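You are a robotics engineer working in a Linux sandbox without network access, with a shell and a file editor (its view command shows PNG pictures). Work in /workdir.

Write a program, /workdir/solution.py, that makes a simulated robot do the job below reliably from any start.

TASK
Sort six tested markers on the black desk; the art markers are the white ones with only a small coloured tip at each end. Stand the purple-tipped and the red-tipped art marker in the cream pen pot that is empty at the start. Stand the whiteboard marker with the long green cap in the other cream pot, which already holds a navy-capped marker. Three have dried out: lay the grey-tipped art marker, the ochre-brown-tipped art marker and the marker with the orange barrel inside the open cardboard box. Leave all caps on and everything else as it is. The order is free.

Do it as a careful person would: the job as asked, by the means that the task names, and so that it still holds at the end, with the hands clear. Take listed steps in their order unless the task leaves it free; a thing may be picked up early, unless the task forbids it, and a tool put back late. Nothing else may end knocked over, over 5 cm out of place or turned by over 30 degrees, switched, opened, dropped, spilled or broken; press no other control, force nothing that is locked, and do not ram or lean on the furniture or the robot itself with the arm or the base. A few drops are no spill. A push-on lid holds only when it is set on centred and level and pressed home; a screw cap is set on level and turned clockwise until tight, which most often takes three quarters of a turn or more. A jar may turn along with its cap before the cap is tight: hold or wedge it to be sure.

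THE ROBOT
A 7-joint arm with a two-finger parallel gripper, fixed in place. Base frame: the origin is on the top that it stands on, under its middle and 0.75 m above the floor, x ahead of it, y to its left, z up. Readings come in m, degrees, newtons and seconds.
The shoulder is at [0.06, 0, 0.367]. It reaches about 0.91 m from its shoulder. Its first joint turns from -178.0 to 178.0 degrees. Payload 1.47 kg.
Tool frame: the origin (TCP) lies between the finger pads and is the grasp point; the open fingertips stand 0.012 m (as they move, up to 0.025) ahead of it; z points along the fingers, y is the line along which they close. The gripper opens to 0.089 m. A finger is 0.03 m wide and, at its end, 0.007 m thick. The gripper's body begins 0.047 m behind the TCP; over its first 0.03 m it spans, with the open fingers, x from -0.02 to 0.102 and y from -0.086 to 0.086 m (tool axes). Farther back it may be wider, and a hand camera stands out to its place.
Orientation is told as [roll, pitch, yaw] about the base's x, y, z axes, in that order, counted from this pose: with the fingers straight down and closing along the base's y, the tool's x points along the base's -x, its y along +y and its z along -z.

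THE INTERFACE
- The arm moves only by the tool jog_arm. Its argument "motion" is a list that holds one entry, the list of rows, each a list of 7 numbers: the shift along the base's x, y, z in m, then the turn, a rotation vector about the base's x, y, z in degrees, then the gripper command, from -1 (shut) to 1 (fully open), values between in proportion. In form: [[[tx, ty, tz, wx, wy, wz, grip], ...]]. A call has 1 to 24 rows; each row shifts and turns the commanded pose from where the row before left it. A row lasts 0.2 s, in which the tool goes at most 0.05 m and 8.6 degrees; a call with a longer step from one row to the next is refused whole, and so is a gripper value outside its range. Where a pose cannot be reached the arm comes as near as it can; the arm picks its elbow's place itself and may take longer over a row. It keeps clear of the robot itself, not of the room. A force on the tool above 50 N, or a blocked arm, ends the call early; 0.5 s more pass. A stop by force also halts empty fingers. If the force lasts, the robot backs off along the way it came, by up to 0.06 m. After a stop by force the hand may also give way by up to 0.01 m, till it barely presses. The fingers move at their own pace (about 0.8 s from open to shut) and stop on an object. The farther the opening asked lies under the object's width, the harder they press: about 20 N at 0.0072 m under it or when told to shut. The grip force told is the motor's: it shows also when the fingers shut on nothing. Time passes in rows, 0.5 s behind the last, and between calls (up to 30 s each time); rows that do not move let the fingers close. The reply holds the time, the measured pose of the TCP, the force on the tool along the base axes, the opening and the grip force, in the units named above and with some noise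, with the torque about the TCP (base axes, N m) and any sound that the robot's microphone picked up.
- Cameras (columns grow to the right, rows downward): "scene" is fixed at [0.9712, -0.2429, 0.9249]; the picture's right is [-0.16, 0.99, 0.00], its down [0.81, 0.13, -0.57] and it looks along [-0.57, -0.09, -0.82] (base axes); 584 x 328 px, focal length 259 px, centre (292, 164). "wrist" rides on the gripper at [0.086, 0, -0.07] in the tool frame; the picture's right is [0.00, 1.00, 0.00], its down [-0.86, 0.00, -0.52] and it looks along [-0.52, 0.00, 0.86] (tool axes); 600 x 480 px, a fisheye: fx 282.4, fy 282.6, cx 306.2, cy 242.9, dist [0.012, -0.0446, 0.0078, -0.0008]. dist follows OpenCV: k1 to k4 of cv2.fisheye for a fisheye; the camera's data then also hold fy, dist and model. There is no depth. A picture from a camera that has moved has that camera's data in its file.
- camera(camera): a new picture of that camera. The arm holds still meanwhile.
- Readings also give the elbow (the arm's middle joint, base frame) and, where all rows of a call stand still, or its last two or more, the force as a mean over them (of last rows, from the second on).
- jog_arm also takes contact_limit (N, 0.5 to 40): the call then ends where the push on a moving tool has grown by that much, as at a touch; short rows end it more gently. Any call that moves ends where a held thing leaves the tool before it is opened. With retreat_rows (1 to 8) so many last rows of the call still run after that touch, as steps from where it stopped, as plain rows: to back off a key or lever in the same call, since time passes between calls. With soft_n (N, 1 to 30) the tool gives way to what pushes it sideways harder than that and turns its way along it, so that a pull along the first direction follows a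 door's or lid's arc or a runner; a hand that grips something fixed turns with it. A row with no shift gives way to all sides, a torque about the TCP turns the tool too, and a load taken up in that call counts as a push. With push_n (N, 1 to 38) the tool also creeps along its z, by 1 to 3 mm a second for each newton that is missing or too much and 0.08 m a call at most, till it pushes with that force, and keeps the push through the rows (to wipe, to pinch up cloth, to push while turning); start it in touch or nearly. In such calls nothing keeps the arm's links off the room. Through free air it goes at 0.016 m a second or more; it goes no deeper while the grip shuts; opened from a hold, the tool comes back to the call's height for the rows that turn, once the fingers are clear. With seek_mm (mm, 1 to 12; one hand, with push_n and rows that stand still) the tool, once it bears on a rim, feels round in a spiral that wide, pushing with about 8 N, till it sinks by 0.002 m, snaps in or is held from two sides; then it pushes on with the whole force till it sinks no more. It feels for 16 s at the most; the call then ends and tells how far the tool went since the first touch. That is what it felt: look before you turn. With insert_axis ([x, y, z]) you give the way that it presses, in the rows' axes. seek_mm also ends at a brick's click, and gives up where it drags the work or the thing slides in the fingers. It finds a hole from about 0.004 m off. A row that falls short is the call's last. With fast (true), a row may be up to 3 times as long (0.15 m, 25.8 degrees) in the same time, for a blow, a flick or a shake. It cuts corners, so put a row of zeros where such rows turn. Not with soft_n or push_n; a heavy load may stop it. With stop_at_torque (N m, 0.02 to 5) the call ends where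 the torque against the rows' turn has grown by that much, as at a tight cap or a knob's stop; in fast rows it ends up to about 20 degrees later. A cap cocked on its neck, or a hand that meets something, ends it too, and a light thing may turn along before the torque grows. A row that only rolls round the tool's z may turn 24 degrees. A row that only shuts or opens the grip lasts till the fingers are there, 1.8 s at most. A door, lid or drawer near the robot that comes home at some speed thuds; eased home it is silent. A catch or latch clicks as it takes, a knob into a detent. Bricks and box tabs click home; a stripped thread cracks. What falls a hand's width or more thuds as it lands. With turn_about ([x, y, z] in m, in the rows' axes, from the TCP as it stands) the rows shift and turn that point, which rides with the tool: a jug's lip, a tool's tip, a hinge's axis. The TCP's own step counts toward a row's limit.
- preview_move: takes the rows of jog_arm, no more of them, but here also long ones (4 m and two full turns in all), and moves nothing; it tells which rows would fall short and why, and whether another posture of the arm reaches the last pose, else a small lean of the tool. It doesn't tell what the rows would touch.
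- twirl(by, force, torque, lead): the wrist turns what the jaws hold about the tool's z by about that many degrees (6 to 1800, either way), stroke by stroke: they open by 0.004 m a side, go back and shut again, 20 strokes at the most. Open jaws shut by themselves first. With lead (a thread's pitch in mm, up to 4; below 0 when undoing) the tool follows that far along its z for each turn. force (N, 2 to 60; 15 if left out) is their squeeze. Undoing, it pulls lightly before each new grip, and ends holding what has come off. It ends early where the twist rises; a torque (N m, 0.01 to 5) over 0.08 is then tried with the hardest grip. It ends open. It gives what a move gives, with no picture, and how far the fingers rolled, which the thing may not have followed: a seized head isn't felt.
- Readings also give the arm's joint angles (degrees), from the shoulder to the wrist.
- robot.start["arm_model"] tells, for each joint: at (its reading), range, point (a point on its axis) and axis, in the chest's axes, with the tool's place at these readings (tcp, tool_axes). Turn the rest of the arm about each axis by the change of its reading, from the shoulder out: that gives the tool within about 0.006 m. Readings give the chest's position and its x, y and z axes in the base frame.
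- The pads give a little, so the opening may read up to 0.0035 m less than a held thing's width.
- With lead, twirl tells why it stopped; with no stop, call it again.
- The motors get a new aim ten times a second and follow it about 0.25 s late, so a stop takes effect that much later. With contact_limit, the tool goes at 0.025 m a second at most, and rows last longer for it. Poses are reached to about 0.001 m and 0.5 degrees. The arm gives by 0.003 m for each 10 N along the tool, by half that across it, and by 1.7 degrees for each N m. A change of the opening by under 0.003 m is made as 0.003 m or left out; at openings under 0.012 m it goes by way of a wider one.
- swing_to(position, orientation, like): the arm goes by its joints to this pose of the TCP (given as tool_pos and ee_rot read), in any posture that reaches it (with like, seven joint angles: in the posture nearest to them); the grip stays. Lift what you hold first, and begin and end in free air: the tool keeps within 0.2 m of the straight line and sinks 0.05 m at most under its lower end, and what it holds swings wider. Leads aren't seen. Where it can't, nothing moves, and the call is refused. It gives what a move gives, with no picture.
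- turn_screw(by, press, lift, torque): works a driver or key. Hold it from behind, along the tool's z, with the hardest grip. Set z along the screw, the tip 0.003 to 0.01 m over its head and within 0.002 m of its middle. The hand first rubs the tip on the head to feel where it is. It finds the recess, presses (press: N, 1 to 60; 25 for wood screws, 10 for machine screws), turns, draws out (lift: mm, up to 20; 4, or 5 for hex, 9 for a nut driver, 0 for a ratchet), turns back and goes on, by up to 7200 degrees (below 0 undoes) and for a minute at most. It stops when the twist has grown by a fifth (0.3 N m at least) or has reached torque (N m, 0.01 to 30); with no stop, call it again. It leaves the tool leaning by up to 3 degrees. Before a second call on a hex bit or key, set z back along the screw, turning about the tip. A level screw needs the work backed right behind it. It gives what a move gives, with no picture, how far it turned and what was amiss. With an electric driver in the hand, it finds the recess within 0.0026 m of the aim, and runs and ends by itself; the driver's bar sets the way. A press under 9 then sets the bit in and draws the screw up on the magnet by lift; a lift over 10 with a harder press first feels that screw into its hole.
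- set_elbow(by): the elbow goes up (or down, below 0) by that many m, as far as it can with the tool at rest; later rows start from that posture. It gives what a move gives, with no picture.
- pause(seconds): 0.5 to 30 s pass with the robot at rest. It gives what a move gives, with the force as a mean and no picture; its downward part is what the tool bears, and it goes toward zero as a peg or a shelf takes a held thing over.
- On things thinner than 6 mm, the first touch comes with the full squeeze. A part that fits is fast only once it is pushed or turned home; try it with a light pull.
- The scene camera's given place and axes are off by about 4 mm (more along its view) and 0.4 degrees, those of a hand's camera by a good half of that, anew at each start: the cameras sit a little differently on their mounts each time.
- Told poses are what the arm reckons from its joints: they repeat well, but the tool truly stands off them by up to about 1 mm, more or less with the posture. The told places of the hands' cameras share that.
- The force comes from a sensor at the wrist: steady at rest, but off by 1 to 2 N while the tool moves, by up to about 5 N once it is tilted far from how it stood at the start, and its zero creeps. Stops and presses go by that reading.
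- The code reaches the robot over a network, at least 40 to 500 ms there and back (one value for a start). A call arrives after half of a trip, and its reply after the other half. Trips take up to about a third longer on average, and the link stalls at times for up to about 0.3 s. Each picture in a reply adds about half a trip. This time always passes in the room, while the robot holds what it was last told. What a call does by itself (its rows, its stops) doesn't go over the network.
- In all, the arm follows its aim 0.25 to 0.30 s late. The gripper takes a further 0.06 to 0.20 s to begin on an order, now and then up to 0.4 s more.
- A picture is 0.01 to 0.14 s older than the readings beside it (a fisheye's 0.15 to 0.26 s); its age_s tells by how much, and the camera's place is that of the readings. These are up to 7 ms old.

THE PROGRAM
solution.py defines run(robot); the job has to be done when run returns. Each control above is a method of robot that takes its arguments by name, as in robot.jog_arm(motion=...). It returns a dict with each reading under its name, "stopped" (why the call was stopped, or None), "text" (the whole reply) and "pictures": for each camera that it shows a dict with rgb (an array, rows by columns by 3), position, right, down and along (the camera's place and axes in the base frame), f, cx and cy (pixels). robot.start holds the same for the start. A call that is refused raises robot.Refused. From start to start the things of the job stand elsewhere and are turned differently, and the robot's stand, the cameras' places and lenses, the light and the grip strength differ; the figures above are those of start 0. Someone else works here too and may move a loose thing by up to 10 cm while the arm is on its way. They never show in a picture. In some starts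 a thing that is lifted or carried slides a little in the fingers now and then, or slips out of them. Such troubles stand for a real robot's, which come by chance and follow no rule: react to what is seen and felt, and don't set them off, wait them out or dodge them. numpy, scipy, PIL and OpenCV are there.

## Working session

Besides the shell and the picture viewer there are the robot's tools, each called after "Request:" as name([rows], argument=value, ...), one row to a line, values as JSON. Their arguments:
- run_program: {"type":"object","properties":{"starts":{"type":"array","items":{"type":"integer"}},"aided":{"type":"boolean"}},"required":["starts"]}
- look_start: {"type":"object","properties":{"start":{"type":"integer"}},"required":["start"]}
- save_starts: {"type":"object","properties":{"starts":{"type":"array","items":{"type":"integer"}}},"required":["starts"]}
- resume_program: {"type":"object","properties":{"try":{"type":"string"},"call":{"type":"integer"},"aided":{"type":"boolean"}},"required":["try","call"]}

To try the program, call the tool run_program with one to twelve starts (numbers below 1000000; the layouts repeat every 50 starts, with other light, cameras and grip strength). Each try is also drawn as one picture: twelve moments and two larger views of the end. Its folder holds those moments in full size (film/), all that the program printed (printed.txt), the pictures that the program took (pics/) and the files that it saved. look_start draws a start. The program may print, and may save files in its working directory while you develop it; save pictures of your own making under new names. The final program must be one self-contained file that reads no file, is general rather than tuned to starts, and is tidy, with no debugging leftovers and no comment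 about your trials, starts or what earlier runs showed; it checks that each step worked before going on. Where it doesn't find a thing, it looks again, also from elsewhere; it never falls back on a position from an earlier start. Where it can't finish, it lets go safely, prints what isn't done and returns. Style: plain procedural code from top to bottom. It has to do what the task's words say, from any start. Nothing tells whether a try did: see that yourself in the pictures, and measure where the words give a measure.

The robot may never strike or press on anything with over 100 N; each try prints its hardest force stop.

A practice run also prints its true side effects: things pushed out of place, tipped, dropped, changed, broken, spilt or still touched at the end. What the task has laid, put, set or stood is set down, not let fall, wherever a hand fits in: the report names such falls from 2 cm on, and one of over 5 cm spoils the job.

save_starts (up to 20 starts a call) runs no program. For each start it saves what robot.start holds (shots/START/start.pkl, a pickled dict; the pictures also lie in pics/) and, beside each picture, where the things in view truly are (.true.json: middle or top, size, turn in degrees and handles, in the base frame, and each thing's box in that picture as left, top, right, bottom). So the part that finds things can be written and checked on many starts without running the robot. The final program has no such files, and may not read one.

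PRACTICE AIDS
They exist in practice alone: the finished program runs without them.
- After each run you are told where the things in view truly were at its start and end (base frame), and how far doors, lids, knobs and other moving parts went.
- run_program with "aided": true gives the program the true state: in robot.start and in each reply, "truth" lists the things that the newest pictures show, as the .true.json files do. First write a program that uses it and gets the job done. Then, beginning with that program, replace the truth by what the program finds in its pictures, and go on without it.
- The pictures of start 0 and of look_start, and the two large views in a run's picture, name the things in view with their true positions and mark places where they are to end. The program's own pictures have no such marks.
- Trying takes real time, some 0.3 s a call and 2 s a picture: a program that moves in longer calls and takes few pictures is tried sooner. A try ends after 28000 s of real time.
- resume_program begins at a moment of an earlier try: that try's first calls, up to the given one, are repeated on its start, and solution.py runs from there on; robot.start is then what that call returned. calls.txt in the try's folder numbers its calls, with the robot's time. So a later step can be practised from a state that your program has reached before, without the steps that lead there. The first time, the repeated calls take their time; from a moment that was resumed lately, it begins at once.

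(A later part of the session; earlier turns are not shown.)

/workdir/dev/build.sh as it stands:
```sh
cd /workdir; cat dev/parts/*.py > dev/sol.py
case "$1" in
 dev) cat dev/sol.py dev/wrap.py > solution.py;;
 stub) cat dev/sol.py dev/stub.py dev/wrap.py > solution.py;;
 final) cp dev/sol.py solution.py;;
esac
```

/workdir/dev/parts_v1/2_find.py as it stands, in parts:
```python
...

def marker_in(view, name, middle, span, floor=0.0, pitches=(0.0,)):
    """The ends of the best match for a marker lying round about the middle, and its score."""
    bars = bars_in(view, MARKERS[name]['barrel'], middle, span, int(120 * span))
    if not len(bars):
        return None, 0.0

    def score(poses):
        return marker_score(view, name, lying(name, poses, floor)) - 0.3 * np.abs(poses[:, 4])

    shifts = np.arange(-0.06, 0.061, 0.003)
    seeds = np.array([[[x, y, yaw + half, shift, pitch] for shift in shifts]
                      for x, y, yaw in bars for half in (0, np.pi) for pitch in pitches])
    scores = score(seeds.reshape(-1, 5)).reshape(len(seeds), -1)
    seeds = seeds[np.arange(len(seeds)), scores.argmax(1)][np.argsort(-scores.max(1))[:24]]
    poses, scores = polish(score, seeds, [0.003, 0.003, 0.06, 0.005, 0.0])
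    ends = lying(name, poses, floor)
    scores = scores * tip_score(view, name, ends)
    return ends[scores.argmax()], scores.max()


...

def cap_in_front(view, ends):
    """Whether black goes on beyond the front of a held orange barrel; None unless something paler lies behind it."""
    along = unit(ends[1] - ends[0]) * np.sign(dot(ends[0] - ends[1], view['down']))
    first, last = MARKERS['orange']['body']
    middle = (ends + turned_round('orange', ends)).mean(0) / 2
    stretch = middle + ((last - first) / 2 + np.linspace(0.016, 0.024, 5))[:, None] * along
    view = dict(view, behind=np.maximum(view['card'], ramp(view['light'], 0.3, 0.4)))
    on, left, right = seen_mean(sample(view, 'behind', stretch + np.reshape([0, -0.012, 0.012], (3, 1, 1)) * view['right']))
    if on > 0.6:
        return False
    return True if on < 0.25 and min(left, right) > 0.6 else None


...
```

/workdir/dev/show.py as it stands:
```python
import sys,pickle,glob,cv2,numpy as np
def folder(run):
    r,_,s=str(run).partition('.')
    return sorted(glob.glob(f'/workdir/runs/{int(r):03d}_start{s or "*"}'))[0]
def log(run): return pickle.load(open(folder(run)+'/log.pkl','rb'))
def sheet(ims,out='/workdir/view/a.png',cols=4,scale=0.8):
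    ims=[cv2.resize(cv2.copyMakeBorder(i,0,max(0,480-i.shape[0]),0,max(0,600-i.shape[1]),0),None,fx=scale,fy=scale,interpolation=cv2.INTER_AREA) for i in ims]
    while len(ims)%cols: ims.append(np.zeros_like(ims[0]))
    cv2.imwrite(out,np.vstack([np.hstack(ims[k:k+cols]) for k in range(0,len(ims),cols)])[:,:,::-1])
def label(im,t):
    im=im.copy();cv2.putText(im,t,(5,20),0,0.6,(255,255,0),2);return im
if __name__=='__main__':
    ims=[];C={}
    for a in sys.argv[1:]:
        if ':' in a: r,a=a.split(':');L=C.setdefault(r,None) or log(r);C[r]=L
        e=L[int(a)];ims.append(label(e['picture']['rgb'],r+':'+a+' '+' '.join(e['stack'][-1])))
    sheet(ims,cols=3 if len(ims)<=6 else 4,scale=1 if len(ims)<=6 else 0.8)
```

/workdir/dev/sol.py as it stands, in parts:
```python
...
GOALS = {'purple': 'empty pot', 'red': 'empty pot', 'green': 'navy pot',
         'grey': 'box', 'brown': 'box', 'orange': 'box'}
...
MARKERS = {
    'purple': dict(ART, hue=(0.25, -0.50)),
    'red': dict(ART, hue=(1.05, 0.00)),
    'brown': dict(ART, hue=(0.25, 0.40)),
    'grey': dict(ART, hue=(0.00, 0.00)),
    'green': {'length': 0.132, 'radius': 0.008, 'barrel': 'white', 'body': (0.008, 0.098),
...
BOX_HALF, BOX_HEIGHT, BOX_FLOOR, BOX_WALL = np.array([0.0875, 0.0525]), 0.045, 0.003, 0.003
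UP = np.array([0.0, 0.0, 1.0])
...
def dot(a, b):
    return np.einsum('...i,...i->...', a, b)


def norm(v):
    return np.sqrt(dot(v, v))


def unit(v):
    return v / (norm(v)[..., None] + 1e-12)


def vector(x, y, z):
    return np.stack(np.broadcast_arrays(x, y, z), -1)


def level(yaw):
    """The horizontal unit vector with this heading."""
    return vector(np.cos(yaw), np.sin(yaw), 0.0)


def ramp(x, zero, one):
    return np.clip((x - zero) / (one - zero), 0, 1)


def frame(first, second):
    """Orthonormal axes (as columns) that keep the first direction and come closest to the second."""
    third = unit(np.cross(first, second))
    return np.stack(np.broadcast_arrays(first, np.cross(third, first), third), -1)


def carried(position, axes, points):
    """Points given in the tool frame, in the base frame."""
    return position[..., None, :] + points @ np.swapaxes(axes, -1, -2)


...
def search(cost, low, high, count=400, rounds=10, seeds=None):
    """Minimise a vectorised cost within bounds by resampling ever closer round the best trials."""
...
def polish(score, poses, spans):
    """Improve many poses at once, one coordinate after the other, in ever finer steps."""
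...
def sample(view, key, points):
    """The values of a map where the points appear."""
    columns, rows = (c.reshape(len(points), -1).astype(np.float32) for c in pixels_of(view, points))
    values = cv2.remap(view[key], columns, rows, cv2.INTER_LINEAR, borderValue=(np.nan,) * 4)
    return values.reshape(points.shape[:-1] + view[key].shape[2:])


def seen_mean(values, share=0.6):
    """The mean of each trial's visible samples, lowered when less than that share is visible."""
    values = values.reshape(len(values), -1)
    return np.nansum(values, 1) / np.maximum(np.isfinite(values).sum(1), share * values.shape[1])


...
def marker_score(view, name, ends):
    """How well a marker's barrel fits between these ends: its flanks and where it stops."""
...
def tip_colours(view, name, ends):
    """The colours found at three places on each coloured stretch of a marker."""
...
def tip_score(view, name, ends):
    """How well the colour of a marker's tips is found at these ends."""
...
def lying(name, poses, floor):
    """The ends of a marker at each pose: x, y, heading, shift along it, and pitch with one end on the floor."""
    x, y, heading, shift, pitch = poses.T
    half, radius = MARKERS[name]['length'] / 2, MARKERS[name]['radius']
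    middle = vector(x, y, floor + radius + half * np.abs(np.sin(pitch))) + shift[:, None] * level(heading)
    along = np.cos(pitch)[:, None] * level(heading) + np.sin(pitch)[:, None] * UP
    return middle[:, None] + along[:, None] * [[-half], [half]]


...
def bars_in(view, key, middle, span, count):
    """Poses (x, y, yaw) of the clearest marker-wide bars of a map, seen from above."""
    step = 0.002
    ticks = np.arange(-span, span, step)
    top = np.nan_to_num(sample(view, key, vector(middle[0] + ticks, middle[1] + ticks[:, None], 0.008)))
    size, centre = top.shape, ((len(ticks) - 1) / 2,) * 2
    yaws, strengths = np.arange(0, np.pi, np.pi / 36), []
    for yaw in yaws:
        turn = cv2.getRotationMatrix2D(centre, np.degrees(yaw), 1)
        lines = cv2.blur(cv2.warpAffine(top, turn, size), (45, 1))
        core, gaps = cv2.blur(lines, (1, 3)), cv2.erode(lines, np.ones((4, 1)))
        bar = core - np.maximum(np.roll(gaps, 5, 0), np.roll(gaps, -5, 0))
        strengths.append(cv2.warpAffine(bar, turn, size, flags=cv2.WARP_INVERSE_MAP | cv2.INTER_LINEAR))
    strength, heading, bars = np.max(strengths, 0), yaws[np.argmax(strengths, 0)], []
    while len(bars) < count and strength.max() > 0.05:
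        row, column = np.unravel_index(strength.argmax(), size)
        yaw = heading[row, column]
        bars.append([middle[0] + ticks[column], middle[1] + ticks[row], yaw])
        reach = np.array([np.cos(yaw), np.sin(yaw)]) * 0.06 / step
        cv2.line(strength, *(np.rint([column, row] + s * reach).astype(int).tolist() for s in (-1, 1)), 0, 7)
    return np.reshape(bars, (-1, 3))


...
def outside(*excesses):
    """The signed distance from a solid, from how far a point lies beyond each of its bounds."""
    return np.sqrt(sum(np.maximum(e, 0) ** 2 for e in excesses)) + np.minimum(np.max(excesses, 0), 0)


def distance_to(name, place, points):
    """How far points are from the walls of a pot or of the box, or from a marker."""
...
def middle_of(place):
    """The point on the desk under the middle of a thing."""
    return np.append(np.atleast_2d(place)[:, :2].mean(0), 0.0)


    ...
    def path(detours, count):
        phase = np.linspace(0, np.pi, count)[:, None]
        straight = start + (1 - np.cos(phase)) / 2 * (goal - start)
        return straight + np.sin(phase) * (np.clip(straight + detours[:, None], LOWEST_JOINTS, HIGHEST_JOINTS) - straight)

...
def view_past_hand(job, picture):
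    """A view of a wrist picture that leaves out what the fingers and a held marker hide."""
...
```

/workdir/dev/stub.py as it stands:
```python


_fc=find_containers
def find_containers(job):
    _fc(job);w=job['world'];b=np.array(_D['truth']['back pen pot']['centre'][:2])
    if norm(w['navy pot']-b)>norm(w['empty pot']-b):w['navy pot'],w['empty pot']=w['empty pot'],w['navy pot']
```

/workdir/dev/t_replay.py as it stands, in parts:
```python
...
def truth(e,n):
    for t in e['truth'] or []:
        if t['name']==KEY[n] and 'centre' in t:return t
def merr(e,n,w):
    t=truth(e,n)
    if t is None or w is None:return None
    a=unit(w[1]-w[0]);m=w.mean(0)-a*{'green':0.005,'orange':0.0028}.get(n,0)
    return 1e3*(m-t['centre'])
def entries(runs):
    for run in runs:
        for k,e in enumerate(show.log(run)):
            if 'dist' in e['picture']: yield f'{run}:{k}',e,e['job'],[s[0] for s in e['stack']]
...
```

```bash
cd /workdir && cat > dev/ed.py <<'E'
def sub(f,a,b):
    import glob
    p=glob.glob('/workdir/dev/parts/%s*'%f)[0];s=open(p).read();assert s.count(a)==1,(f,s.count(a),a);open(p,'w').write(s.replace(a,b))
E
python - <<'E'
import sys;sys.path.insert(0,'dev')
from ed import sub
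sub('3',"outside(np.abs(x) - 0.15, np.abs(y - 0.04) - 0.18, z - 0.11)","outside(np.abs(x) - 0.143, np.abs(y - 0.04) - 0.175, z - 0.107)")
E
sh dev/build.sh; python dev/t_plan.py 4 27 | grep -E "start|orange|brown|grey" | cut -c1-190 & python dev/t_plan.py 38 13 | grep -E "start|orange|brown|grey" | cut -c1-190; wait
```

```text
start 38
  orange  1 [18. 67. -0.] 2.5 [-12.  34. -20. 133. -16.  21. 121.] | [  1.  15. 178.   3. -15.] 2.1 [ -82.   17.    7.  162.   10.   24. -133.] 2.4s 1.2s
  brown  -1 [22. 68. -0.] 2.5 [ -58.   70.    9.   58.   16.   56. -109.] | [  1. -18.   2.   5.  -1.] 2.0 [ -99.   18.   22.  162.   28.   20. -159.] 2.3s 1.2s
  grey    1 [ 4. 78.  7.] 10.0 [-44.  83.  -4.  35.   0.  55.  91.] | [ -1.   5. 178.  22. -21.] 4.8 [ -60.   11.   -4.  163.  -10.   27. -105.] 2.3s 1.5s
start 13
  grey   -1 [16. 76.  0.] 4.2 [ 73.  31. -11. 134.  -4.  30. 157.] | [  1.  11. 182.  14. -18.] 4.0 [28. 82. -5. 40. -8. 36. 78.] 2.6s 1.4s
  brown  -1 [21. 53. -0.] 5.4 [ 63.  38.  -7. 118. -10.  42. 155.] | [  0. -28. 181.  18. -28.] 4.5 [ 33.  85. -11.  39.  -7.  25.  88.] 2.8s 1.5s
  orange  1 [11. 70.  1.] 9.7 [ 17.  49.   7.  99.  11.  29. -77.] | [ -1.  17.   2.  33. -17.] 9.5 [27. 79. -4. 41.  0. 40. 70.] 2.8s 1.6s
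start 4
  orange -1 [26. 59. -0.] 2.4 [ -18.   43.   20.  117.   29.   26. -119.] | [ -0.  22. 179.   2.  13.] 1.5 [-26.  19.   8. 160.  10.  29. 157.] 2.5s 1.1s
  brown  -1 [24. 62.  1.] 3.0 [ -10.   72.   10.   56.   17.   58. -106.] | [  2. -23. 178.   3. -15.] 2.0 [  -2.   18.   -8.  161.  -28.   28. -151.] 4.7s 1.1s
  grey   -1 [30. 74.  0.] 3.6 [ -14.   73.   15.   55.   17.   58. -109.] | [  1.  -6. 178.  16. -18.] 2.6 [   8.   17.  -10.  159.  -16.   36. -154.] 5.4s 1.5s
start 27
  orange -1 [16. 68.  0.] 2.0 [ 33.  35.  23. 135.  16.  11. -98.] | [ -0. -18.   0.   3.   1.] 1.8 [  12.   21.   30.  161.   28.    9. -146.] 2.5s 1.3s
  brown   1 [19. 71.  1.] 3.0 [ 59.  71.  -4.  55. -17.  58. 112.] | [ -2.  17. 178.   5.  -7.] 2.4 [  25.   17.   15.  160.   28.   20. -144.] 2.8s 1.5s
  grey    1 [-8. 95.  7.] 10.9 [44. 84.  8. 32.  0. 56. 89.] | [-0.  2. -2. 20.  8.] 3.6 [ 35.  12.   8. 162.  10.  17.  57.] 2.7s 1.6s
```

```bash
cd /workdir && python - <<'E'
import sys;sys.path.insert(0,'dev')
from ed import sub
s=open('dev/parts/2_find.py').read()
a=s.index('def marker_in(');b=s.index('def cap_in_front(')
new='''def barrels_in(view, name, middle, span, floor):
    """The ends and scores of barrels like this marker's that lie round about the middle, the best first."""
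    bars = bars_in(view, MARKERS[name]['barrel'], middle, span, int(120 * span))

    def score(poses):
        return marker_score(view, name, lying(name, poses, floor))

    shifts = np.arange(-0.06, 0.061, 0.003)
    seeds = np.array([[[x, y, yaw + half, shift] for shift in shifts] for x, y, yaw in bars for half in (0, np.pi)])
    scores = score(seeds.reshape(-1, 4)).reshape(len(seeds), -1)
    seeds = seeds[np.arange(len(seeds)), scores.argmax(1)][np.argsort(-scores.max(1))[:24]]
    poses, scores = polish(score, seeds, [0.003, 0.003, 0.06, 0.005])
    order = np.argsort(-scores)
    return lying(name, poses[order], floor), scores[order]


def held_in(view, name, position, axes, expected):
    """Where a held marker is in the tool frame: as expected, unless it has clearly slid or turned between the pads."""
    along = unit(expected[1] - expected[0])
    pivot = expected[0] + dot([0, 0, 0.018] - expected[0], along) * along

    def ends_for(changes):
        slide, turn, sink, aside = changes.T
        ends = expected - pivot + slide[:, None, None] * along
        ends = ends @ Rotation.from_rotvec(np.outer(turn, [0, -1, 0])).as_matrix()
        return ends + pivot + sink[:, None, None] * np.cross(along, [0, 1, 0]) + aside[:, None, None] * [0, 1, 0]

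    def cost(changes):
        ends = carried(position, axes, ends_for(changes))
        return (0.05 * norm(changes / [0.03, 0.3, 0.006, 0.01])
                - marker_score(view, name, ends) - 0.3 * tip_score(view, name, ends))

    slightly, widely = np.array([[0.004, 0.015, 0.002, 0.004], [0.04, 0.6, 0.003, 0.004]])
    (_, as_expected), (change, as_changed) = search(cost, -slightly, slightly, count=250), search(cost, -widely, widely)
    if as_changed < min(as_expected - 0.11, -0.4):
        return ends_for(change[None])[0] - [0, change[3], 0]
    return expected


'''
open('dev/parts/2_find.py','w').write(s[:a]+new+s[b:])
sub('1','''    """The ends of a marker at each pose: x, y, heading, shift along it, and pitch with one end on the floor."""
    x, y, heading, shift, pitch = poses.T
    half, radius = MARKERS[name]['length'] / 2, MARKERS[name]['radius']
    middle = vector(x, y, floor + radius + half * np.abs(np.sin(pitch))) + shift[:, None] * level(heading)
    along = np.cos(pitch)[:, None] * level(heading) + np.sin(pitch)[:, None] * UP
    return middle[:, None] + along[:, None] * [[-half], [half]]
''','''    """The ends of a lying marker at each pose: x, y, heading and a shift along it."""
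    x, y, heading, shift = poses.T
    stations = shift[:, None] + np.array([-0.5, 0.5]) * MARKERS[name]['length']
    return vector(x, y, floor + MARKERS[name]['radius'])[:, None] + stations[..., None] * level(heading)[:, None]
''')
sub('1',"    while len(bars) < count and strength.max() > 0.05:","    while not bars or len(bars) < count and strength.max() > 0.05:")
sub('1',"    return np.reshape(bars, (-1, 3))","    return bars")
E
sh dev/build.sh
cat > dev/t_crowd.py <<'E'
from t_replay import *
np.set_printoptions(precision=2)
def crowd(view,ends):
    along=unit(ends[:,1]-ends[:,0]);side=np.cross(UP,along)
    axis=ends[:,:1]+np.linspace(0.25,0.75,4)[:,None]*(ends[:,1:]-ends[:,:1])
    out=[]
    for s in(-1,1):
        P=axis[:,:,None]+s*np.linspace(0.012,0.045,12)[:,None]*side[:,None,None]
        w=sample(view,'white',P.reshape(len(ends),-1,3))/np.maximum(seen_mean(sample(view,'white',axis)),0.3)[:,None]
        out.append(seen_mean(ramp(w,0.3,0.7),0.3))
    return np.array(out).T
for tag,e,job,st in entries(sys.argv[1:]):
    if 'find_markers' not in st or job['held']:continue
    v=view_past_hand(job,e['picture']);c=e['picture']['position'];m=c-e['picture']['along']*c[2]/e['picture']['along'][2]
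    for n in GOALS:
        ends,b=barrels_in(v,n,m,0.35,0);t=tip_score(v,n,ends);s=b*t;cr=crowd(v,ends);L=np.nanmean(tip_colours(v,n,ends).mean(-1),(1,2));seen=[]
        for k in np.argsort(-s):
            if s[k]<0.35:break
            if any(norm(ends[k].mean(0)-x)<0.01 for x in seen):continue
            seen.append(ends[k].mean(0));er=merr(e,n,ends[k]);ok=er is not None and norm(er[:2])<15
            if not ok or n=='grey':print(tag,n,'TRUE ' if ok else 'false','%.2f = %.2f x %.2f'%(s[k],b[k],t[k]),'crowd',cr[k],'tip light %.2f'%L[k],'' if ok else ends[k].mean(0))
E
(python dev/t_crowd.py 9.1 9.14 9.24 9.4 9.6 9.0 9.3 > /tmp/c0.txt 2>/dev/null & python dev/t_crowd.py 9.11 9.17 9.27 9.32 9.5 8.2 8.13 > /tmp/c1.txt 2>/dev/null; wait); cat /tmp/c0.txt /tmp/c1.txt | grep false | sort -k2,2 -k4,4r | awk '{c[$2]++; if(c[$2]<=22)print}'; cat /tmp/c0.txt /tmp/c1.txt | grep TRUE | head -40
```

```text
9.1:41 brown false 0.75 = 0.75 x 1.00 crowd [0.86 0.77] tip light 0.78 [0.45 0.47 0.01]
9.1:43 brown false 0.75 = 0.75 x 1.00 crowd [0.82 0.89] tip light 0.88 [0.45 0.46 0.01]
9.24:49 brown false 0.72 = 0.72 x 1.00 crowd [0.77 0.88] tip light 0.71 [ 0.61 -0.11  0.01]
9.1:39 brown false 0.71 = 0.71 x 1.00 crowd [0.88 0.79] tip light 0.77 [0.45 0.46 0.01]
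9.24:47 brown false 0.71 = 0.71 x 1.00 crowd [0.8  0.89] tip light 0.86 [ 0.61 -0.11  0.01]
9.24:33 brown false 0.70 = 0.70 x 1.00 crowd [0.77 0.88] tip light 0.82 [ 0.61 -0.11  0.01]
9.24:45 brown false 0.70 = 0.70 x 1.00 crowd [0.78 0.88] tip light 0.80 [ 0.61 -0.11  0.01]
9.24:31 brown false 0.69 = 0.69 x 1.00 crowd [0.88 0.77] tip light 0.74 [ 0.6  -0.12  0.01]
9.1:29 brown false 0.67 = 0.67 x 1.00 crowd [0.88 0.78] tip light 0.74 [0.45 0.46 0.01]
9.1:31 brown false 0.66 = 0.66 x 1.00 crowd [0.78 0.88] tip light 0.81 [0.45 0.46 0.01]
9.14:54 brown false 0.64 = 0.64 x 1.00 crowd [0.74 0.86] tip light 0.69 [ 0.6  -0.16  0.01]
9.14:20 brown false 0.61 = 0.61 x 1.00 crowd [0.56 0.  ] tip light 0.28 [0.88 0.15 0.01]
9.14:24 brown false 0.61 = 0.61 x 1.00 crowd [0.78 0.88] tip light 0.78 [ 0.6  -0.16  0.01]
9.14:43 brown false 0.61 = 0.61 x 1.00 crowd [0.87 0.73] tip light 0.72 [ 0.6  -0.16  0.01]
9.14:50 brown false 0.61 = 0.61 x 1.00 crowd [0.86 0.72] tip light 0.72 [ 0.6  -0.16  0.01]
9.14:52 brown false 0.61 = 0.61 x 1.00 crowd [0.72 0.86] tip light 0.71 [ 0.6  -0.16  0.01]
8.13:6 brown false 0.55 = 0.77 x 0.71 crowd [0.04 0.04] tip light 0.27 [0.59 0.26 0.01]
8.13:45 brown false 0.51 = 0.57 x 0.91 crowd [0.81 0.9 ] tip light 0.75 [ 0.6  -0.12  0.01]
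9.14:24 brown false 0.48 = 0.82 x 0.59 crowd [0.4  0.58] tip light 0.61 [ 0.7  -0.16  0.01]
8.2:57 brown false 0.46 = 0.46 x 0.99 crowd [0.2  0.73] tip light 0.14 [0.82 0.28 0.01]
9.24:49 brown false 0.46 = 0.77 x 0.59 crowd [0.54 0.4 ] tip light 0.66 [ 0.7  -0.11  0.01]
8.13:5 brown false 0.45 = 0.76 x 0.59 crowd [0.44 0.45] tip light 0.72 [ 0.7  -0.12  0.01]
9.4:6 green false 0.80 = 0.84 x 0.95 crowd [0. 0.] tip light 0.27 [0.73 0.06 0.01]
8.2:6 green false 0.59 = 0.88 x 0.67 crowd [0. 0.] tip light 0.23 [0.73 0.06 0.01]
8.2:5 green false 0.58 = 0.88 x 0.67 crowd [0. 0.] tip light 0.19 [0.73 0.06 0.01]
9.14:21 green false 0.58 = 0.88 x 0.67 crowd [0.05 0.38] tip light 0.29 [0.43 0.24 0.01]
9.14:5 green false 0.58 = 0.87 x 0.67 crowd [0. 0.] tip light 0.16 [0.42 0.24 0.01]
9.14:6 green false 0.58 = 0.88 x 0.67 crowd [0. 0.] tip light 0.17 [0.42 0.24 0.01]
9.24:6 green false 0.58 = 0.87 x 0.67 crowd [0. 0.] tip light 0.21 [0.42 0.3  0.01]
9.27:5 green false 0.58 = 0.86 x 0.67 crowd [0. 0.] tip light 0.20 [0.4  0.49 0.01]
9.27:6 green false 0.58 = 0.87 x 0.67 crowd [0. 0.] tip light 0.22 [0.4  0.49 0.01]
9.14:24 green false 0.57 = 0.85 x 0.67 crowd [0. 0.] tip light 0.17 [0.42 0.24 0.01]
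9.24:5 green false 0.57 = 0.85 x 0.67 crowd [0. 0.] tip light 0.20 [0.41 0.29 0.01]
9.32:5 green false 0.57 = 0.86 x 0.67 crowd [0. 0.] tip light 0.19 [ 0.49 -0.4   0.01]
9.11:5 green false 0.55 = 0.83 x 0.67 crowd [0. 0.] tip light 0.19 [0.42 0.24 0.01]
9.11:7 green false 0.55 = 0.82 x 0.67 crowd [0. 0.] tip light 0.20 [0.42 0.24 0.01]
9.4:26 green false 0.54 = 0.81 x 0.67 crowd [0. 0.] tip light 0.19 [0.73 0.06 0.01]
9.4:5 green false 0.54 = 0.81 x 0.67 crowd [0. 0.] tip light 0.22 [0.73 0.06 0.01]
9.14:43 grey false 0.83 = 0.83 x 1.00 crowd [0.6  0.88] tip light 0.21 [ 0.57 -0.16  0.01]
8.2:6 grey false 0.82 = 0.82 x 1.00 crowd [1.   0.67] tip light 0.32 [0.58 0.46 0.01]
9.14:50 grey false 0.82 = 0.82 x 1.00 crowd [0.59 0.88] tip light 0.19 [ 0.57 -0.16  0.01]
9.14:52 grey false 0.82 = 0.82 x 1.00 crowd [0.87 0.6 ] tip light 0.19 [ 0.57 -0.16  0.01]
8.13:45 grey false 0.81 = 0.81 x 1.00 crowd [0.87 0.65] tip light 0.45 [ 0.56 -0.12  0.01]
9.14:24 grey false 0.81 = 0.81 x 1.00 crowd [0.63 0.9 ] tip light 0.31 [ 0.57 -0.16  0.01]
9.14:54 grey false 0.81 = 0.81 x 1.00 crowd [0.59 0.83] tip light 0.26 [ 0.57 -0.16  0.01]
9.24:6 grey false 0.81 = 0.81 x 1.00 crowd [0.61 0.89] tip light 0.37 [ 0.57 -0.11  0.01]
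9.1:31 grey false 0.79 = 0.79 x 1.00 crowd [0.87 0.59] tip light 0.30 [0.48 0.46 0.01]
9.1:29 grey false 0.78 = 0.78 x 1.00 crowd [0.6  0.86] tip light 0.28 [0.48 0.46 0.01]
9.24:31 grey false 0.78 = 0.78 x 1.00 crowd [0.85 0.63] tip light 0.25 [ 0.57 -0.12  0.01]
9.24:49 grey false 0.78 = 0.78 x 1.00 crowd [0.62 0.8 ] tip light 0.26 [ 0.57 -0.12  0.01]
9.1:41 grey false 0.77 = 0.77 x 1.00 crowd [0.62 0.82] tip light 0.32 [0.49 0.47 0.01]
9.24:33 grey false 0.77 = 0.77 x 1.00 crowd [0.61 0.83] tip light 0.30 [ 0.57 -0.11  0.01]
9.24:45 grey false 0.77 = 0.77 x 1.00 crowd [0.83 0.61] tip light 0.32 [ 0.57 -0.11  0.01]
9.24:47 grey false 0.77 = 0.77 x 1.00 crowd [0.62 0.84] tip light 0.31 [ 0.57 -0.11  0.01]
9.3:6 grey false 0.77 = 0.77 x 1.00 crowd [0.69 1.  ] tip light 0.35 [0.58 0.46 0.01]
9.6:6 grey false 0.77 = 0.77 x 1.00 crowd [1.   0.68] tip light 0.33 [0.58 0.46 0.01]
9.1:43 grey false 0.76 = 0.76 x 1.00 crowd [0.64 0.85] tip light 0.33 [0.48 0.46 0.01]
9.1:39 grey false 0.75 = 0.75 x 1.00 crowd [0.82 0.61] tip light 0.35 [0.48 0.46 0.01]
9.17:6 grey false 0.73 = 0.73 x 1.00 crowd [1.   0.69] tip light 0.31 [0.48 0.47 0.01]
9.1:5 grey false 0.70 = 0.70 x 1.00 crowd [0.   0.04] tip light 0.39 [ 0.56 -0.06  0.01]
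9.32:5 orange false 0.89 = 0.89 x 0.99 crowd [0.05 0.16] tip light 0.14 [ 0.37 -0.28  0.01]
9.14:5 orange false 0.88 = 0.90 x 0.97 crowd [0.   0.03] tip light 0.13 [0.59 0.23 0.01]
8.13:45 orange false 0.84 = 0.84 x 1.00 crowd [0.03 0.01] tip light 0.12 [0.56 0.28 0.01]
9.11:7 orange false 0.83 = 0.85 x 0.98 crowd [0.06 0.28] tip light 0.15 [0.59 0.24 0.01]
9.4:26 orange false 0.82 = 0.85 x 0.96 crowd [0.04 0.03] tip light 0.16 [ 0.51 -0.01  0.01]
9.27:5 orange false 0.80 = 0.88 x 0.92 crowd [0.09 0.21] tip light 0.16 [0.28 0.37 0.01]
9.4:6 orange false 0.80 = 0.87 x 0.91 crowd [0.31 0.33] tip light 0.21 [0.56 0.06 0.01]
8.2:5 orange false 0.77 = 0.81 x 0.95 crowd [0.   0.01] tip light 0.16 [0.56 0.06 0.01]
9.4:5 orange false 0.77 = 0.83 x 0.93 crowd [0.03 0.16] tip light 0.16 [0.56 0.06 0.01]
8.2:18 orange false 0.75 = 0.77 x 0.97 crowd [0.41 0.88] tip light 0.12 [0.28 0.07 0.01]
9.14:6 orange false 0.75 = 0.81 x 0.93 crowd [0.   0.01] tip light 0.13 [0.58 0.24 0.01]
8.2:23 orange false 0.74 = 0.77 x 0.96 crowd [0.39 0.85] tip light 0.12 [0.29 0.07 0.01]
9.24:5 orange false 0.72 = 0.84 x 0.86 crowd [0.02 0.1 ] tip light 0.16 [0.58 0.29 0.01]
8.2:13 orange false 0.70 = 0.77 x 0.90 crowd [0.39 0.87] tip light 0.15 [0.29 0.07 0.01]
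9.6:6 orange false 0.69 = 0.89 x 0.78 crowd [0.48 0.42] tip light 0.24 [0.56 0.06 0.01]
8.2:14 orange false 0.57 = 0.75 x 0.76 crowd [0.32 0.86] tip light 0.21 [0.29 0.07 0.01]
9.11:5 orange false 0.55 = 0.55 x 1.00 crowd [0.01 0.08] tip light 0.13 [0.59 0.24 0.01]
8.2:24 orange false 0.53 = 0.75 x 0.71 crowd [0.32 0.85] tip light 0.25 [0.28 0.07 0.01]
8.2:19 orange false 0.52 = 0.74 x 0.71 crowd [0.31 0.85] tip light 0.21 [0.29 0.07 0.01]
9.24:6 orange false 0.46 = 0.50 x 0.92 crowd [0.   0.12] tip light 0.17 [0.6  0.29 0.01]
8.2:6 orange false 0.38 = 0.80 x 0.48 crowd [0.24 0.32] tip light 0.21 [0.56 0.06 0.01]
9.14:50 purple false 0.46 = 0.62 x 0.75 crowd [0.87 0.85] tip light 0.30 [ 0.62 -0.16  0.01]
9.14:43 purple false 0.44 = 0.63 x 0.70 crowd [0.86 0.84] tip light 0.29 [ 0.62 -0.16  0.01]
9.1:29 purple false 0.37 = 0.62 x 0.59 crowd [0.88 0.86] tip light 0.37 [0.43 0.46 0.01]
9.1:31 purple false 0.36 = 0.62 x 0.58 crowd [0.88 0.86] tip light 0.41 [0.43 0.46 0.01]
9.1:39 purple false 0.36 = 0.63 x 0.56 crowd [0.86 0.87] tip light 0.41 [0.43 0.46 0.01]
9.3:5 purple false 0.36 = 0.70 x 0.51 crowd [0.14 0.47] tip light 0.32 [0.39 0.47 0.01]
9.24:47 red false 0.64 = 0.69 x 0.92 crowd [0.53 0.89] tip light 0.65 [ 0.59 -0.12  0.01]
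9.24:33 red false 0.62 = 0.66 x 0.94 crowd [0.51 0.9 ] tip light 0.61 [ 0.59 -0.12  0.01]
9.24:45 red false 0.62 = 0.67 x 0.93 crowd [0.51 0.87] tip light 0.62 [ 0.59 -0.12  0.01]
9.24:49 red false 0.61 = 0.68 x 0.89 crowd [0.86 0.52] tip light 0.54 [ 0.59 -0.12  0.01]
9.14:54 red false 0.60 = 0.68 x 0.89 crowd [0.85 0.48] tip light 0.50 [ 0.59 -0.16  0.01]
9.24:31 red false 0.57 = 0.64 x 0.88 crowd [0.51 0.89] tip light 0.57 [ 0.59 -0.12  0.01]
9.14:50 red false 0.55 = 0.61 x 0.90 crowd [0.49 0.87] tip light 0.48 [ 0.58 -0.16  0.01]
9.14:52 red false 0.53 = 0.60 x 0.87 crowd [0.49 0.86] tip light 0.49 [ 0.58 -0.16  0.01]
8.2:5 red false 0.45 = 0.63 x 0.71 crowd [0.96 0.42] tip light 0.33 [0.68 0.47 0.01]
9.11:6 red false 0.40 = 0.56 x 0.71 crowd [0.97 0.34] tip light 0.50 [ 0.48 -0.17  0.01]
9.24:33 red false 0.35 = 0.61 x 0.58 crowd [0.7  0.77] tip light 0.71 [ 0.51 -0.11  0.01]
9.1:6 grey TRUE  0.44 = 0.61 x 0.71 crowd [0. 0.] tip light 0.24 
9.14:5 grey TRUE  0.44 = 0.62 x 0.71 crowd [0.14 0.  ] tip light 0.09 
9.14:6 grey TRUE  0.68 = 0.68 x 1.00 crowd [0.04 0.48] tip light 0.35 
9.14:20 grey TRUE  0.37 = 0.75 x 0.50 crowd [0.04 0.09] tip light 0.21 
9.14:21 grey TRUE  0.52 = 0.74 x 0.71 crowd [0.14 0.04] tip light 0.20 
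9.24:5 grey TRUE  0.81 = 0.81 x 1.00 crowd [0. 0.] tip light 0.49 
9.24:6 grey TRUE  0.74 = 0.74 x 1.00 crowd [0.03 0.12] tip light 0.50 
9.24:31 grey TRUE  0.83 = 0.83 x 1.00 crowd [0.   0.06] tip light 0.41 
9.4:5 grey TRUE  0.78 = 0.78 x 1.00 crowd [0.02 0.  ] tip light 0.48 
9.4:6 grey TRUE  0.78 = 0.78 x 1.00 crowd [0. 0.] tip light 0.53 
9.4:26 grey TRUE  0.79 = 0.79 x 1.00 crowd [0.   0.06] tip light 0.43 
9.4:49 grey TRUE  0.79 = 0.79 x 1.00 crowd [0. 0.] tip light 0.54 
9.4:57 grey TRUE  0.78 = 0.78 x 1.00 crowd [0. 0.] tip light 0.55 
9.6:5 grey TRUE  0.48 = 0.67 x 0.71 crowd [0.08 0.15] tip light 0.38 
9.6:6 grey TRUE  0.84 = 0.84 x 1.00 crowd [0. 0.] tip light 0.52 
9.6:29 grey TRUE  0.85 = 0.85 x 1.00 crowd [0. 0.] tip light 0.50 
9.6:37 grey TRUE  0.83 = 0.83 x 1.00 crowd [0. 0.] tip light 0.49 
9.3:5 grey TRUE  0.54 = 0.75 x 0.71 crowd [0.1  0.02] tip light 0.34 
9.3:6 grey TRUE  0.83 = 0.83 x 1.00 crowd [0. 0.] tip light 0.46 
9.11:5 grey TRUE  0.52 = 0.73 x 0.71 crowd [0.   0.03] tip light 0.39 
9.11:6 grey TRUE  0.68 = 0.68 x 1.00 crowd [0.05 0.13] tip light 0.45 
9.17:5 grey TRUE  0.62 = 0.62 x 1.00 crowd [0.12 0.07] tip light 0.51 
9.17:6 grey TRUE  0.81 = 0.81 x 1.00 crowd [0. 0.] tip light 0.50 
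9.27:5 grey TRUE  0.54 = 0.75 x 0.71 crowd [0. 0.] tip light 0.35 
9.27:6 grey TRUE  0.53 = 0.74 x 0.71 crowd [0. 0.] tip light 0.43 
9.27:7 grey TRUE  0.81 = 0.81 x 1.00 crowd [0.03 0.12] tip light 0.44 
9.32:5 grey TRUE  0.77 = 0.77 x 1.00 crowd [0. 0.] tip light 0.48 
8.2:6 grey TRUE  0.84 = 0.84 x 1.00 crowd [0. 0.] tip light 0.55 
8.2:48 grey TRUE  0.85 = 0.85 x 1.00 crowd [0. 0.] tip light 0.45 
8.2:55 grey TRUE  0.83 = 0.83 x 1.00 crowd [0. 0.] tip light 0.46 
8.2:57 grey TRUE  0.83 = 0.83 x 1.00 crowd [0. 0.] tip light 0.53 
8.2:59 grey TRUE  0.82 = 0.82 x 1.00 crowd [0. 0.] tip light 0.54 
8.13:5 grey TRUE  0.55 = 0.77 x 0.71 crowd [0. 0.] tip light 0.39 
8.13:6 grey TRUE  0.71 = 0.71 x 1.00 crowd [0.17 0.11] tip light 0.53 
```

```bash
cd /workdir && python - <<'E'
import sys;sys.path.insert(0,'dev')
from ed import sub
sub('1','''def round_about(''','''def solitude(view, ends):
    """Whether markers lie by themselves (1) or in a close row with others (0)."""
    axis = ends[:, :1] + np.linspace(0.25, 0.75, 4)[:, None] * (ends[:, 1:] - ends[:, :1])
    aside = np.linspace(0.012, 0.045, 12)[:, None, None] * np.cross(UP, unit(ends[:, 1] - ends[:, 0]))[:, None, None]
    white = np.maximum(seen_mean(sample(view, 'white', axis)), 0.5)[:, None, None]
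    taken = [seen_mean(ramp(sample(view, 'white', axis[:, None] + side) / white, 0.3, 0.7), 0.3) for side in (aside, -aside)]
    return ramp(np.minimum(*taken), 0.45, 0.25)


def round_about(''')
sub('2','''def held_in(''','''def in_box(box, points):
    return (np.abs((points - middle_of(box)) @ frame(level(box[2]), UP))[..., ::2] < BOX_HALF + 0.002).all(-1)


def marker_in(view, name, middle, span, box):
    """The ends of the best match for a loose marker on the desk round about the middle, and its score."""
    ends, scores = barrels_in(view, name, middle, span, 0.0)
    scores = scores * tip_score(view, name, ends) * solitude(view, ends) * ~in_box(box, ends.mean(1))
    return ends[scores.argmax()], scores.max()


def boxed_in(view, name, box):
    """The ends of each barrel like this marker's that lies flat in the box. Its shadow spoils the tips' colours."""
    found = []
    for ends, score in zip(*barrels_in(view, name, box, 0.1, BOX_FLOOR)):
        if score > 0.45 and in_box(box, ends).all() and all(distance_to(name, other, ends.mean(0)) > 0.002 for other in found):
            found.append(ends)
    return found


def held_in(''')
E
sh dev/build.sh
cat > dev/t_boxed.py <<'E'
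from t_replay import *
for tag,e,job,st in entries(sys.argv[1:]):
    if not(('look_at' in st) and any(s[-1]=='box' for s in e['stack'][-2:])):continue
    t=truth(e,'box')
    if not t:continue
    box=np.array([*t['centre'][:2],np.radians(t['yaw'])]);v=view_past_hand(job,e['picture']);out=[]
    for n,group in(('orange',['orange']),('grey',['grey','brown'])):
        T=[m for m in group if truth(e,m) and in_box(box,np.array(truth(e,m)['centre'])) and truth(e,m)['centre'][2]<0.04]
        ends,sc=barrels_in(v,n,box,0.1,BOX_FLOOR);f=[]
        for w,s in zip(ends,sc):
            if s>0.25 and all(distance_to(n,o,w.mean(0))>0.002 for o,_ in f):f.append((w,s))
        out.append('%s %d: '%(n,len(T))+' '.join('%.2f%s%s'%(s,'' if in_box(box,w).all() else '(out)','[%.0f]'%min([norm(merr(e,m,w)[:2]) for m in T]+[99])) for w,s in f))
    print(tag,job['held'],' | '.join(out))
E
python dev/t_boxed.py 9.1 9.14 9.24 9.4 9.6 9.0 9.3 9.11 9.17 9.27 9.32 9.5 8.2 8.13 2>/dev/null | grep -v "orange 0:  | grey 0: $"
```

```text
9.1:8 orange orange 0:  | grey 0: 0.43(out)[99] 0.40(out)[99] 0.26(out)[99]
9.1:12 None orange 1: 0.93(out)[19] | grey 0: 0.53(out)[99] 0.44(out)[99] 0.41(out)[99] 0.41(out)[99] 0.25(out)[99]
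9.1:33 brown orange 1: 0.77[3] | grey 0: 0.42(out)[99] 0.42(out)[99] 0.26(out)[99]
9.1:37 None orange 1: 0.92(out)[19] | grey 1: 0.72[0] 0.47(out)[82] 0.34(out)[99] 0.32(out)[56] 0.28(out)[99]
9.14:8 orange orange 0: 0.31(out)[99] | grey 0: 0.55(out)[99] 0.35(out)[99] 0.27(out)[99]
9.14:12 None orange 1: 0.86(out)[16] | grey 0: 0.46(out)[99] 0.45(out)[99] 0.38(out)[99] 0.30(out)[99] 0.29(out)[99]
9.14:14 grey orange 1: 0.73[2] | grey 0: 0.50(out)[99] 0.33(out)[99] 0.27(out)[99]
9.14:18 None orange 1: 0.84[5] | grey 1: 0.70[1] 0.57(out)[79] 0.44(out)[99] 0.44(out)[91] 0.42(out)[49]
9.14:19 None orange 1: 0.86[3] 0.26(out)[59] | grey 1: 0.73[1] 0.46(out)[87] 0.43(out)[68] 0.27(out)[99]
9.14:22 None orange 1: 0.83[3] | grey 1: 0.71[0] 0.49(out)[77] 0.43(out)[99] 0.40(out)[91] 0.32(out)[49]
9.14:23 None orange 1: 0.86[4] 0.25(out)[60] | grey 1: 0.72[1] 0.45(out)[86] 0.45(out)[69] 0.42(out)[99]
9.14:26 brown orange 1: 0.74[2] | grey 1: 0.56[4] 0.56(out)[76] 0.40(out)[48]
9.14:30 None orange 1: 0.83(out)[16] | grey 2: 0.72[3] 0.47(out)[77] 0.44(out)[99] 0.39(out)[44] 0.37(out)[46]
9.14:31 None orange 1: 0.86[4] | grey 2: 0.71[7] 0.47(out)[87] 0.40(out)[68] 0.39(out)[42] 0.32(out)[99]
9.24:8 orange orange 0: 0.47(out)[99] | grey 0: 0.43(out)[99] 0.43(out)[99]
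9.24:10 orange orange 0: 0.62(out)[99] | grey 0: 0.47(out)[99] 0.35(out)[99] 0.31(out)[99] 0.26(out)[99]
9.24:14 orange orange 0: 0.60(out)[99] | grey 0: 0.40(out)[99] 0.39(out)[99]
9.24:18 None orange 1: 0.86(out)[16] | grey 0: 0.41(out)[99] 0.39(out)[99] 0.31(out)[99]
9.24:20 brown orange 1: 0.46[9] | grey 0: 0.37(out)[99] 0.32(out)[99] 0.32(out)[99]
9.24:24 None orange 1: 0.84[4] | grey 1: 0.71[5] 0.33(out)[83]
9.4:8 orange orange 0:  | grey 0: 0.37(out)[99] 0.32(out)[99] 0.29(out)[99] 0.27(out)[99] 0.26(out)[99]
9.4:11 orange orange 0:  | grey 0: 0.32(out)[99] 0.32(out)[99] 0.29(out)[99]
9.4:14 orange orange 0:  | grey 0: 0.38(out)[99] 0.27(out)[99] 0.26(out)[99] 0.25(out)[99] 0.25(out)[99]
9.4:18 orange orange 0:  | grey 0: 0.60(out)[99] 0.50(out)[99]
9.4:22 orange orange 0: 0.29(out)[99] | grey 0: 0.40(out)[99] 0.36(out)[99] 0.30(out)[99]
9.4:28 orange orange 0: 0.26(out)[99] | grey 0: 0.58(out)[99] 0.42(out)[99] 0.32(out)[99]
9.4:32 None orange 1: 0.77(out)[16] | grey 0: 0.55(out)[99] 0.50(out)[99] 0.41(out)[99] 0.27(out)[99] 0.27(out)[99] 0.27(out)[99]
9.4:51 brown orange 1: 0.60[2] | grey 0: 0.55(out)[99] 0.35(out)[99] 0.29(out)[99] 0.27(out)[99] 0.27(out)[99]
9.4:55 None orange 1: 0.79(out)[18] | grey 1: 0.73[4] 0.47(out)[75] 0.26(out)[48] 0.26(out)[99] 0.25(out)[87]
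9.4:59 grey orange 1: 0.78[3] | grey 1: 0.41(out)[31] 0.38(out)[77] 0.35(out)[34] 0.33(out)[99] 0.33(out)[53] 0.28(out)[77]
9.4:61 grey orange 1: 0.82(out)[20] | grey 1: 0.67[4] 0.39(out)[83] 0.35(out)[80] 0.29(out)[43]
9.4:64 grey orange 1: 0.76(out)[15] | grey 1: 0.74[4] 0.42(out)[61] 0.35(out)[80]
9.4:68 grey orange 1: 0.37[4] | grey 1: 0.73[4] 0.52(out)[51] 0.33(out)[42]
9.4:71 grey orange 1: 0.46[2] | grey 1: 0.74[3] 0.45(out)[82] 0.35(out)[91] 0.32(out)[84]
9.4:75 None orange 1: 0.88[4] | grey 2: 0.72[4] 0.69[3] 0.29(out)[87] 0.27(out)[90] 0.26(out)[99]
9.6:8 orange orange 0:  | grey 0: 0.51(out)[99] 0.49(out)[99] 0.30(out)[99] 0.26(out)[99]
9.6:12 None orange 1: 0.89[1] | grey 0: 0.50(out)[99] 0.36(out)[99] 0.33(out)[99]
9.6:31 brown orange 1: 0.88(out)[18] | grey 0: 0.48(out)[99] 0.45(out)[99]
9.6:35 None orange 1: 0.84[2] | grey 1: 0.78[1] 0.44(out)[81] 0.42(out)[37]
9.6:39 grey orange 1: 0.87[1] | grey 1: 0.50(out)[97] 0.45(out)[26] 0.39(out)[81] 0.34(out)[42] 0.33[11] 0.31(out)[47]
9.6:43 None orange 1: 0.86[2] | grey 2: 0.79[0] 0.77[0] 0.45(out)[54] 0.35(out)[51]
9.3:8 orange orange 0:  | grey 0: 0.34(out)[99] 0.33(out)[99] 0.25(out)[99]
9.11:9 orange orange 0:  | grey 0: 0.52(out)[99] 0.49(out)[99] 0.35(out)[99] 0.34(out)[99] 0.29(out)[99]
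9.11:10 orange orange 0:  | grey 0: 0.39(out)[99] 0.34(out)[99] 0.33(out)[99] 0.26[99]
9.11:11 orange orange 0:  | grey 0: 0.58(out)[99] 0.48(out)[99] 0.42(out)[99] 0.32(out)[99]
9.11:15 None orange 1: 0.90(out)[19] | grey 0: 0.48(out)[99] 0.46(out)[99] 0.45[99] 0.44(out)[99] 0.37(out)[99]
9.11:17 grey orange 1: 0.76[3] | grey 0: 0.52(out)[99] 0.48(out)[99] 0.39(out)[99] 0.37(out)[99] 0.31(out)[99]
9.11:21 None orange 1: 0.91(out)[19] | grey 1: 0.75[3] 0.53(out)[57] 0.46(out)[70] 0.42(out)[91]
9.11:23 brown orange 1: 0.90(out)[20] | grey 1: 0.48(out)[57] 0.42(out)[30] 0.34(out)[30] 0.33(out)[99]
9.11:27 None orange 1: 0.91(out)[19] | grey 2: 0.77[3] 0.75[3] 0.43(out)[59]
9.17:8 orange orange 0:  | grey 0: 0.38(out)[99] 0.36(out)[99] 0.30(out)[99]
9.17:12 None orange 1: 0.90(out)[18] | grey 0: 0.48(out)[99] 0.29(out)[99]
9.17:29 brown orange 1: 0.88(out)[20] | grey 0: 0.46(out)[99] 0.40(out)[99] 0.40(out)[99] 0.27(out)[99]
9.17:33 None orange 1: 0.90(out)[20] | grey 1: 0.76[2] 0.48(out)[89] 0.36(out)[47] 0.25(out)[38]
9.17:35 grey orange 1: 0.67(out)[22] | grey 1: 0.57(out)[90] 0.44[4] 0.43(out)[46] 0.36[10] 0.31(out)[99] 0.26(out)[77]
9.17:39 None orange 1: 0.90(out)[19] | grey 2: 0.77[2] 0.72[2] 0.37(out)[40]
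9.27:9 orange orange 0:  | grey 0: 0.40(out)[99] 0.34(out)[99] 0.31(out)[99]
9.27:13 None orange 1: 0.87[2] | grey 0: 0.30(out)[99] 0.26(out)[99]
9.27:31 brown orange 1: 0.76(out)[21] 0.47[11] | grey 0: 0.39(out)[99] 0.32(out)[99]
9.27:35 None orange 1: 0.85[2] | grey 1: 0.76[2] 0.30(out)[77] 0.25(out)[44]
9.27:37 grey orange 1: 0.42(out)[22] 0.26(out)[19] | grey 1: 0.48[2] 0.45(out)[76] 0.40(out)[49] 0.37[13] 0.33(out)[39]
9.27:41 None orange 1: 0.92[1] | grey 2: 0.76[1] 0.74[1] 0.39(out)[61] 0.31(out)[51]
9.32:7 orange orange 0:  | grey 0: 0.39(out)[99] 0.38(out)[99] 0.27(out)[99]
9.32:11 None orange 1: 0.88[1] | grey 0: 0.37(out)[99] 0.28(out)[99] 0.25(out)[99]
9.32:28 brown orange 1: 0.51(out)[19] | grey 0: 0.58(out)[99] 0.45(out)[99] 0.40(out)[99] 0.35(out)[99]
9.32:32 None orange 1: 0.92(out)[17] | grey 1: 0.80[3] 0.36(out)[81] 0.34(out)[57] 0.29(out)[99] 0.28(out)[45] 0.26(out)[99]
9.32:34 grey orange 1:  | grey 1: 0.80[3] 0.37(out)[79] 0.26(out)[36]
9.32:38 None orange 1: 0.90[1] | grey 2: 0.72[0] 0.69[4] 0.35(out)[94] 0.29(out)[74] 0.28[23] 0.26(out)[53]
8.2:8 orange orange 0:  | grey 0: 0.42(out)[99] 0.36(out)[99] 0.33(out)[99] 0.31(out)[99] 0.27(out)[99]
8.2:11 None orange 1: 0.79[2] | grey 0: 0.40(out)[99] 0.33(out)[99]
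8.2:12 None orange 1: 0.79(out)[19] | grey 0: 0.27(out)[99] 0.25(out)[99]
8.2:15 None orange 1: 0.78(out)[17] | grey 0: 0.42(out)[99] 0.33(out)[99] 0.31(out)[99] 0.28(out)[99]
8.2:16 None orange 1: 0.79[3] | grey 0: 0.34(out)[99] 0.26(out)[99]
8.2:20 None orange 1: 0.78(out)[18] | grey 0: 0.34(out)[99] 0.28(out)[99] 0.26(out)[99]
8.2:21 None orange 1: 0.79(out)[19] | grey 0: 0.26(out)[99] 0.26(out)[99]
8.2:25 None orange 1: 0.76[2] | grey 0: 0.39(out)[99] 0.29(out)[99] 0.27(out)[99]
8.2:50 brown orange 1: 0.80[3] | grey 0: 0.26(out)[99]
8.2:53 None orange 1: 0.78(out)[17] | grey 1: 0.75[1] 0.43(out)[51] 0.32(out)[85] 0.26(out)[47]
8.2:61 grey orange 1: 0.81(out)[17] | grey 1: 0.46(out)[28] 0.46(out)[99] 0.32(out)[43] 0.30(out)[83] 0.25(out)[38]
8.2:64 None orange 1: 0.85(out)[17] | grey 2: 0.75[2] 0.73[1] 0.31(out)[74]
8.13:8 grey orange 0: 0.25(out)[99] | grey 0: 0.52(out)[99] 0.38(out)[99] 0.29(out)[99] 0.28(out)[99]
8.13:11 None orange 0:  | grey 1: 0.74[3]
8.13:13 brown orange 0: 0.27(out)[99] | grey 1: 0.55(out)[93] 0.43(out)[71] 0.39(out)[74] 0.36(out)[33]
8.13:16 None orange 0:  | grey 2: 0.78[3] 0.74[3] 0.30(out)[34]
8.13:35 orange orange 0: 0.36(out)[99] 0.26(out)[99] | grey 2: 0.80[3] 0.35(out)[42] 0.35(out)[33] 0.33(out)[32] 0.32[11]
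8.13:36 orange orange 0: 0.45(out)[99] 0.25(out)[99] | grey 2: 0.80[3] 0.37(out)[99] 0.36(out)[29] 0.34(out)[23] 0.31(out)[33] 0.27(out)[42]
8.13:38 orange orange 0: 0.33(out)[99] | grey 2: 0.78[1] 0.77[2] 0.25(out)[37]
8.13:41 orange orange 0: 0.26(out)[99] 0.26(out)[99] | grey 2: 0.74[6] 0.42[4]
8.13:47 orange orange 0: 0.52(out)[99] 0.27(out)[99] | grey 2: 0.84[3] 0.56(out)[53] 0.34(out)[34] 0.29(out)[51] 0.29(out)[26]
8.13:48 orange orange 0: 0.62(out)[99] | grey 2: 0.76[2] 0.40(out)[23] 0.34(out)[99] 0.34(out)[28]
8.13:49 orange orange 0:  | grey 2: 0.71[4] 0.25[13]
8.13:52 None orange 1: 0.77(out)[18] 0.28(out)[56] 0.26(out)[57] | grey 2: 0.74[3] 0.68[3] 0.51(out)[57]
8.13:53 None orange 1: 0.79(out)[17] | grey 2: 0.72[3] 0.70[3] 0.36(out)[97] 0.30(out)[92]
```

```bash
cd /workdir && python dev/show.py 9.14:30 31 9.11:15 9.17:35 9.4:59 8.2:61; python - <<'E'
import sys;sys.path.insert(0,'dev')
from t_replay import *
e=show.log('9.14')[30]
for n in('grey','brown','orange','box'):print(n,truth(e,n))
E
```

```text
grey {'name': 'grey-tipped art marker', 'centre': [0.825, 0.208, 0.011], 'size': [0.015, 0.014, 0.134], 'yaw': -31.0, 'tilt': 90, 'foot_top_z': [0.004, 0.018]}
brown {'name': 'brown-tipped art marker', 'centre': [0.829, 0.213, 0.025], 'size': [0.015, 0.014, 0.134], 'yaw': -32.0, 'tilt': 90, 'foot_top_z': [0.018, 0.033]}
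orange {'name': 'orange permanent marker', 'centre': [0.861, 0.187, 0.012], 'size': [0.016, 0.016, 0.141], 'yaw': -32.0, 'tilt': 90, 'foot_top_z': [0.002, 0.022]}
box {'name': 'cardboard box', 'centre': [0.843, 0.199, 0.023], 'size': [0.175, 0.105, 0.045], 'yaw': 60.0, 'tilt': 0, 'foot_top_z': [0.0, 0.045]}
```

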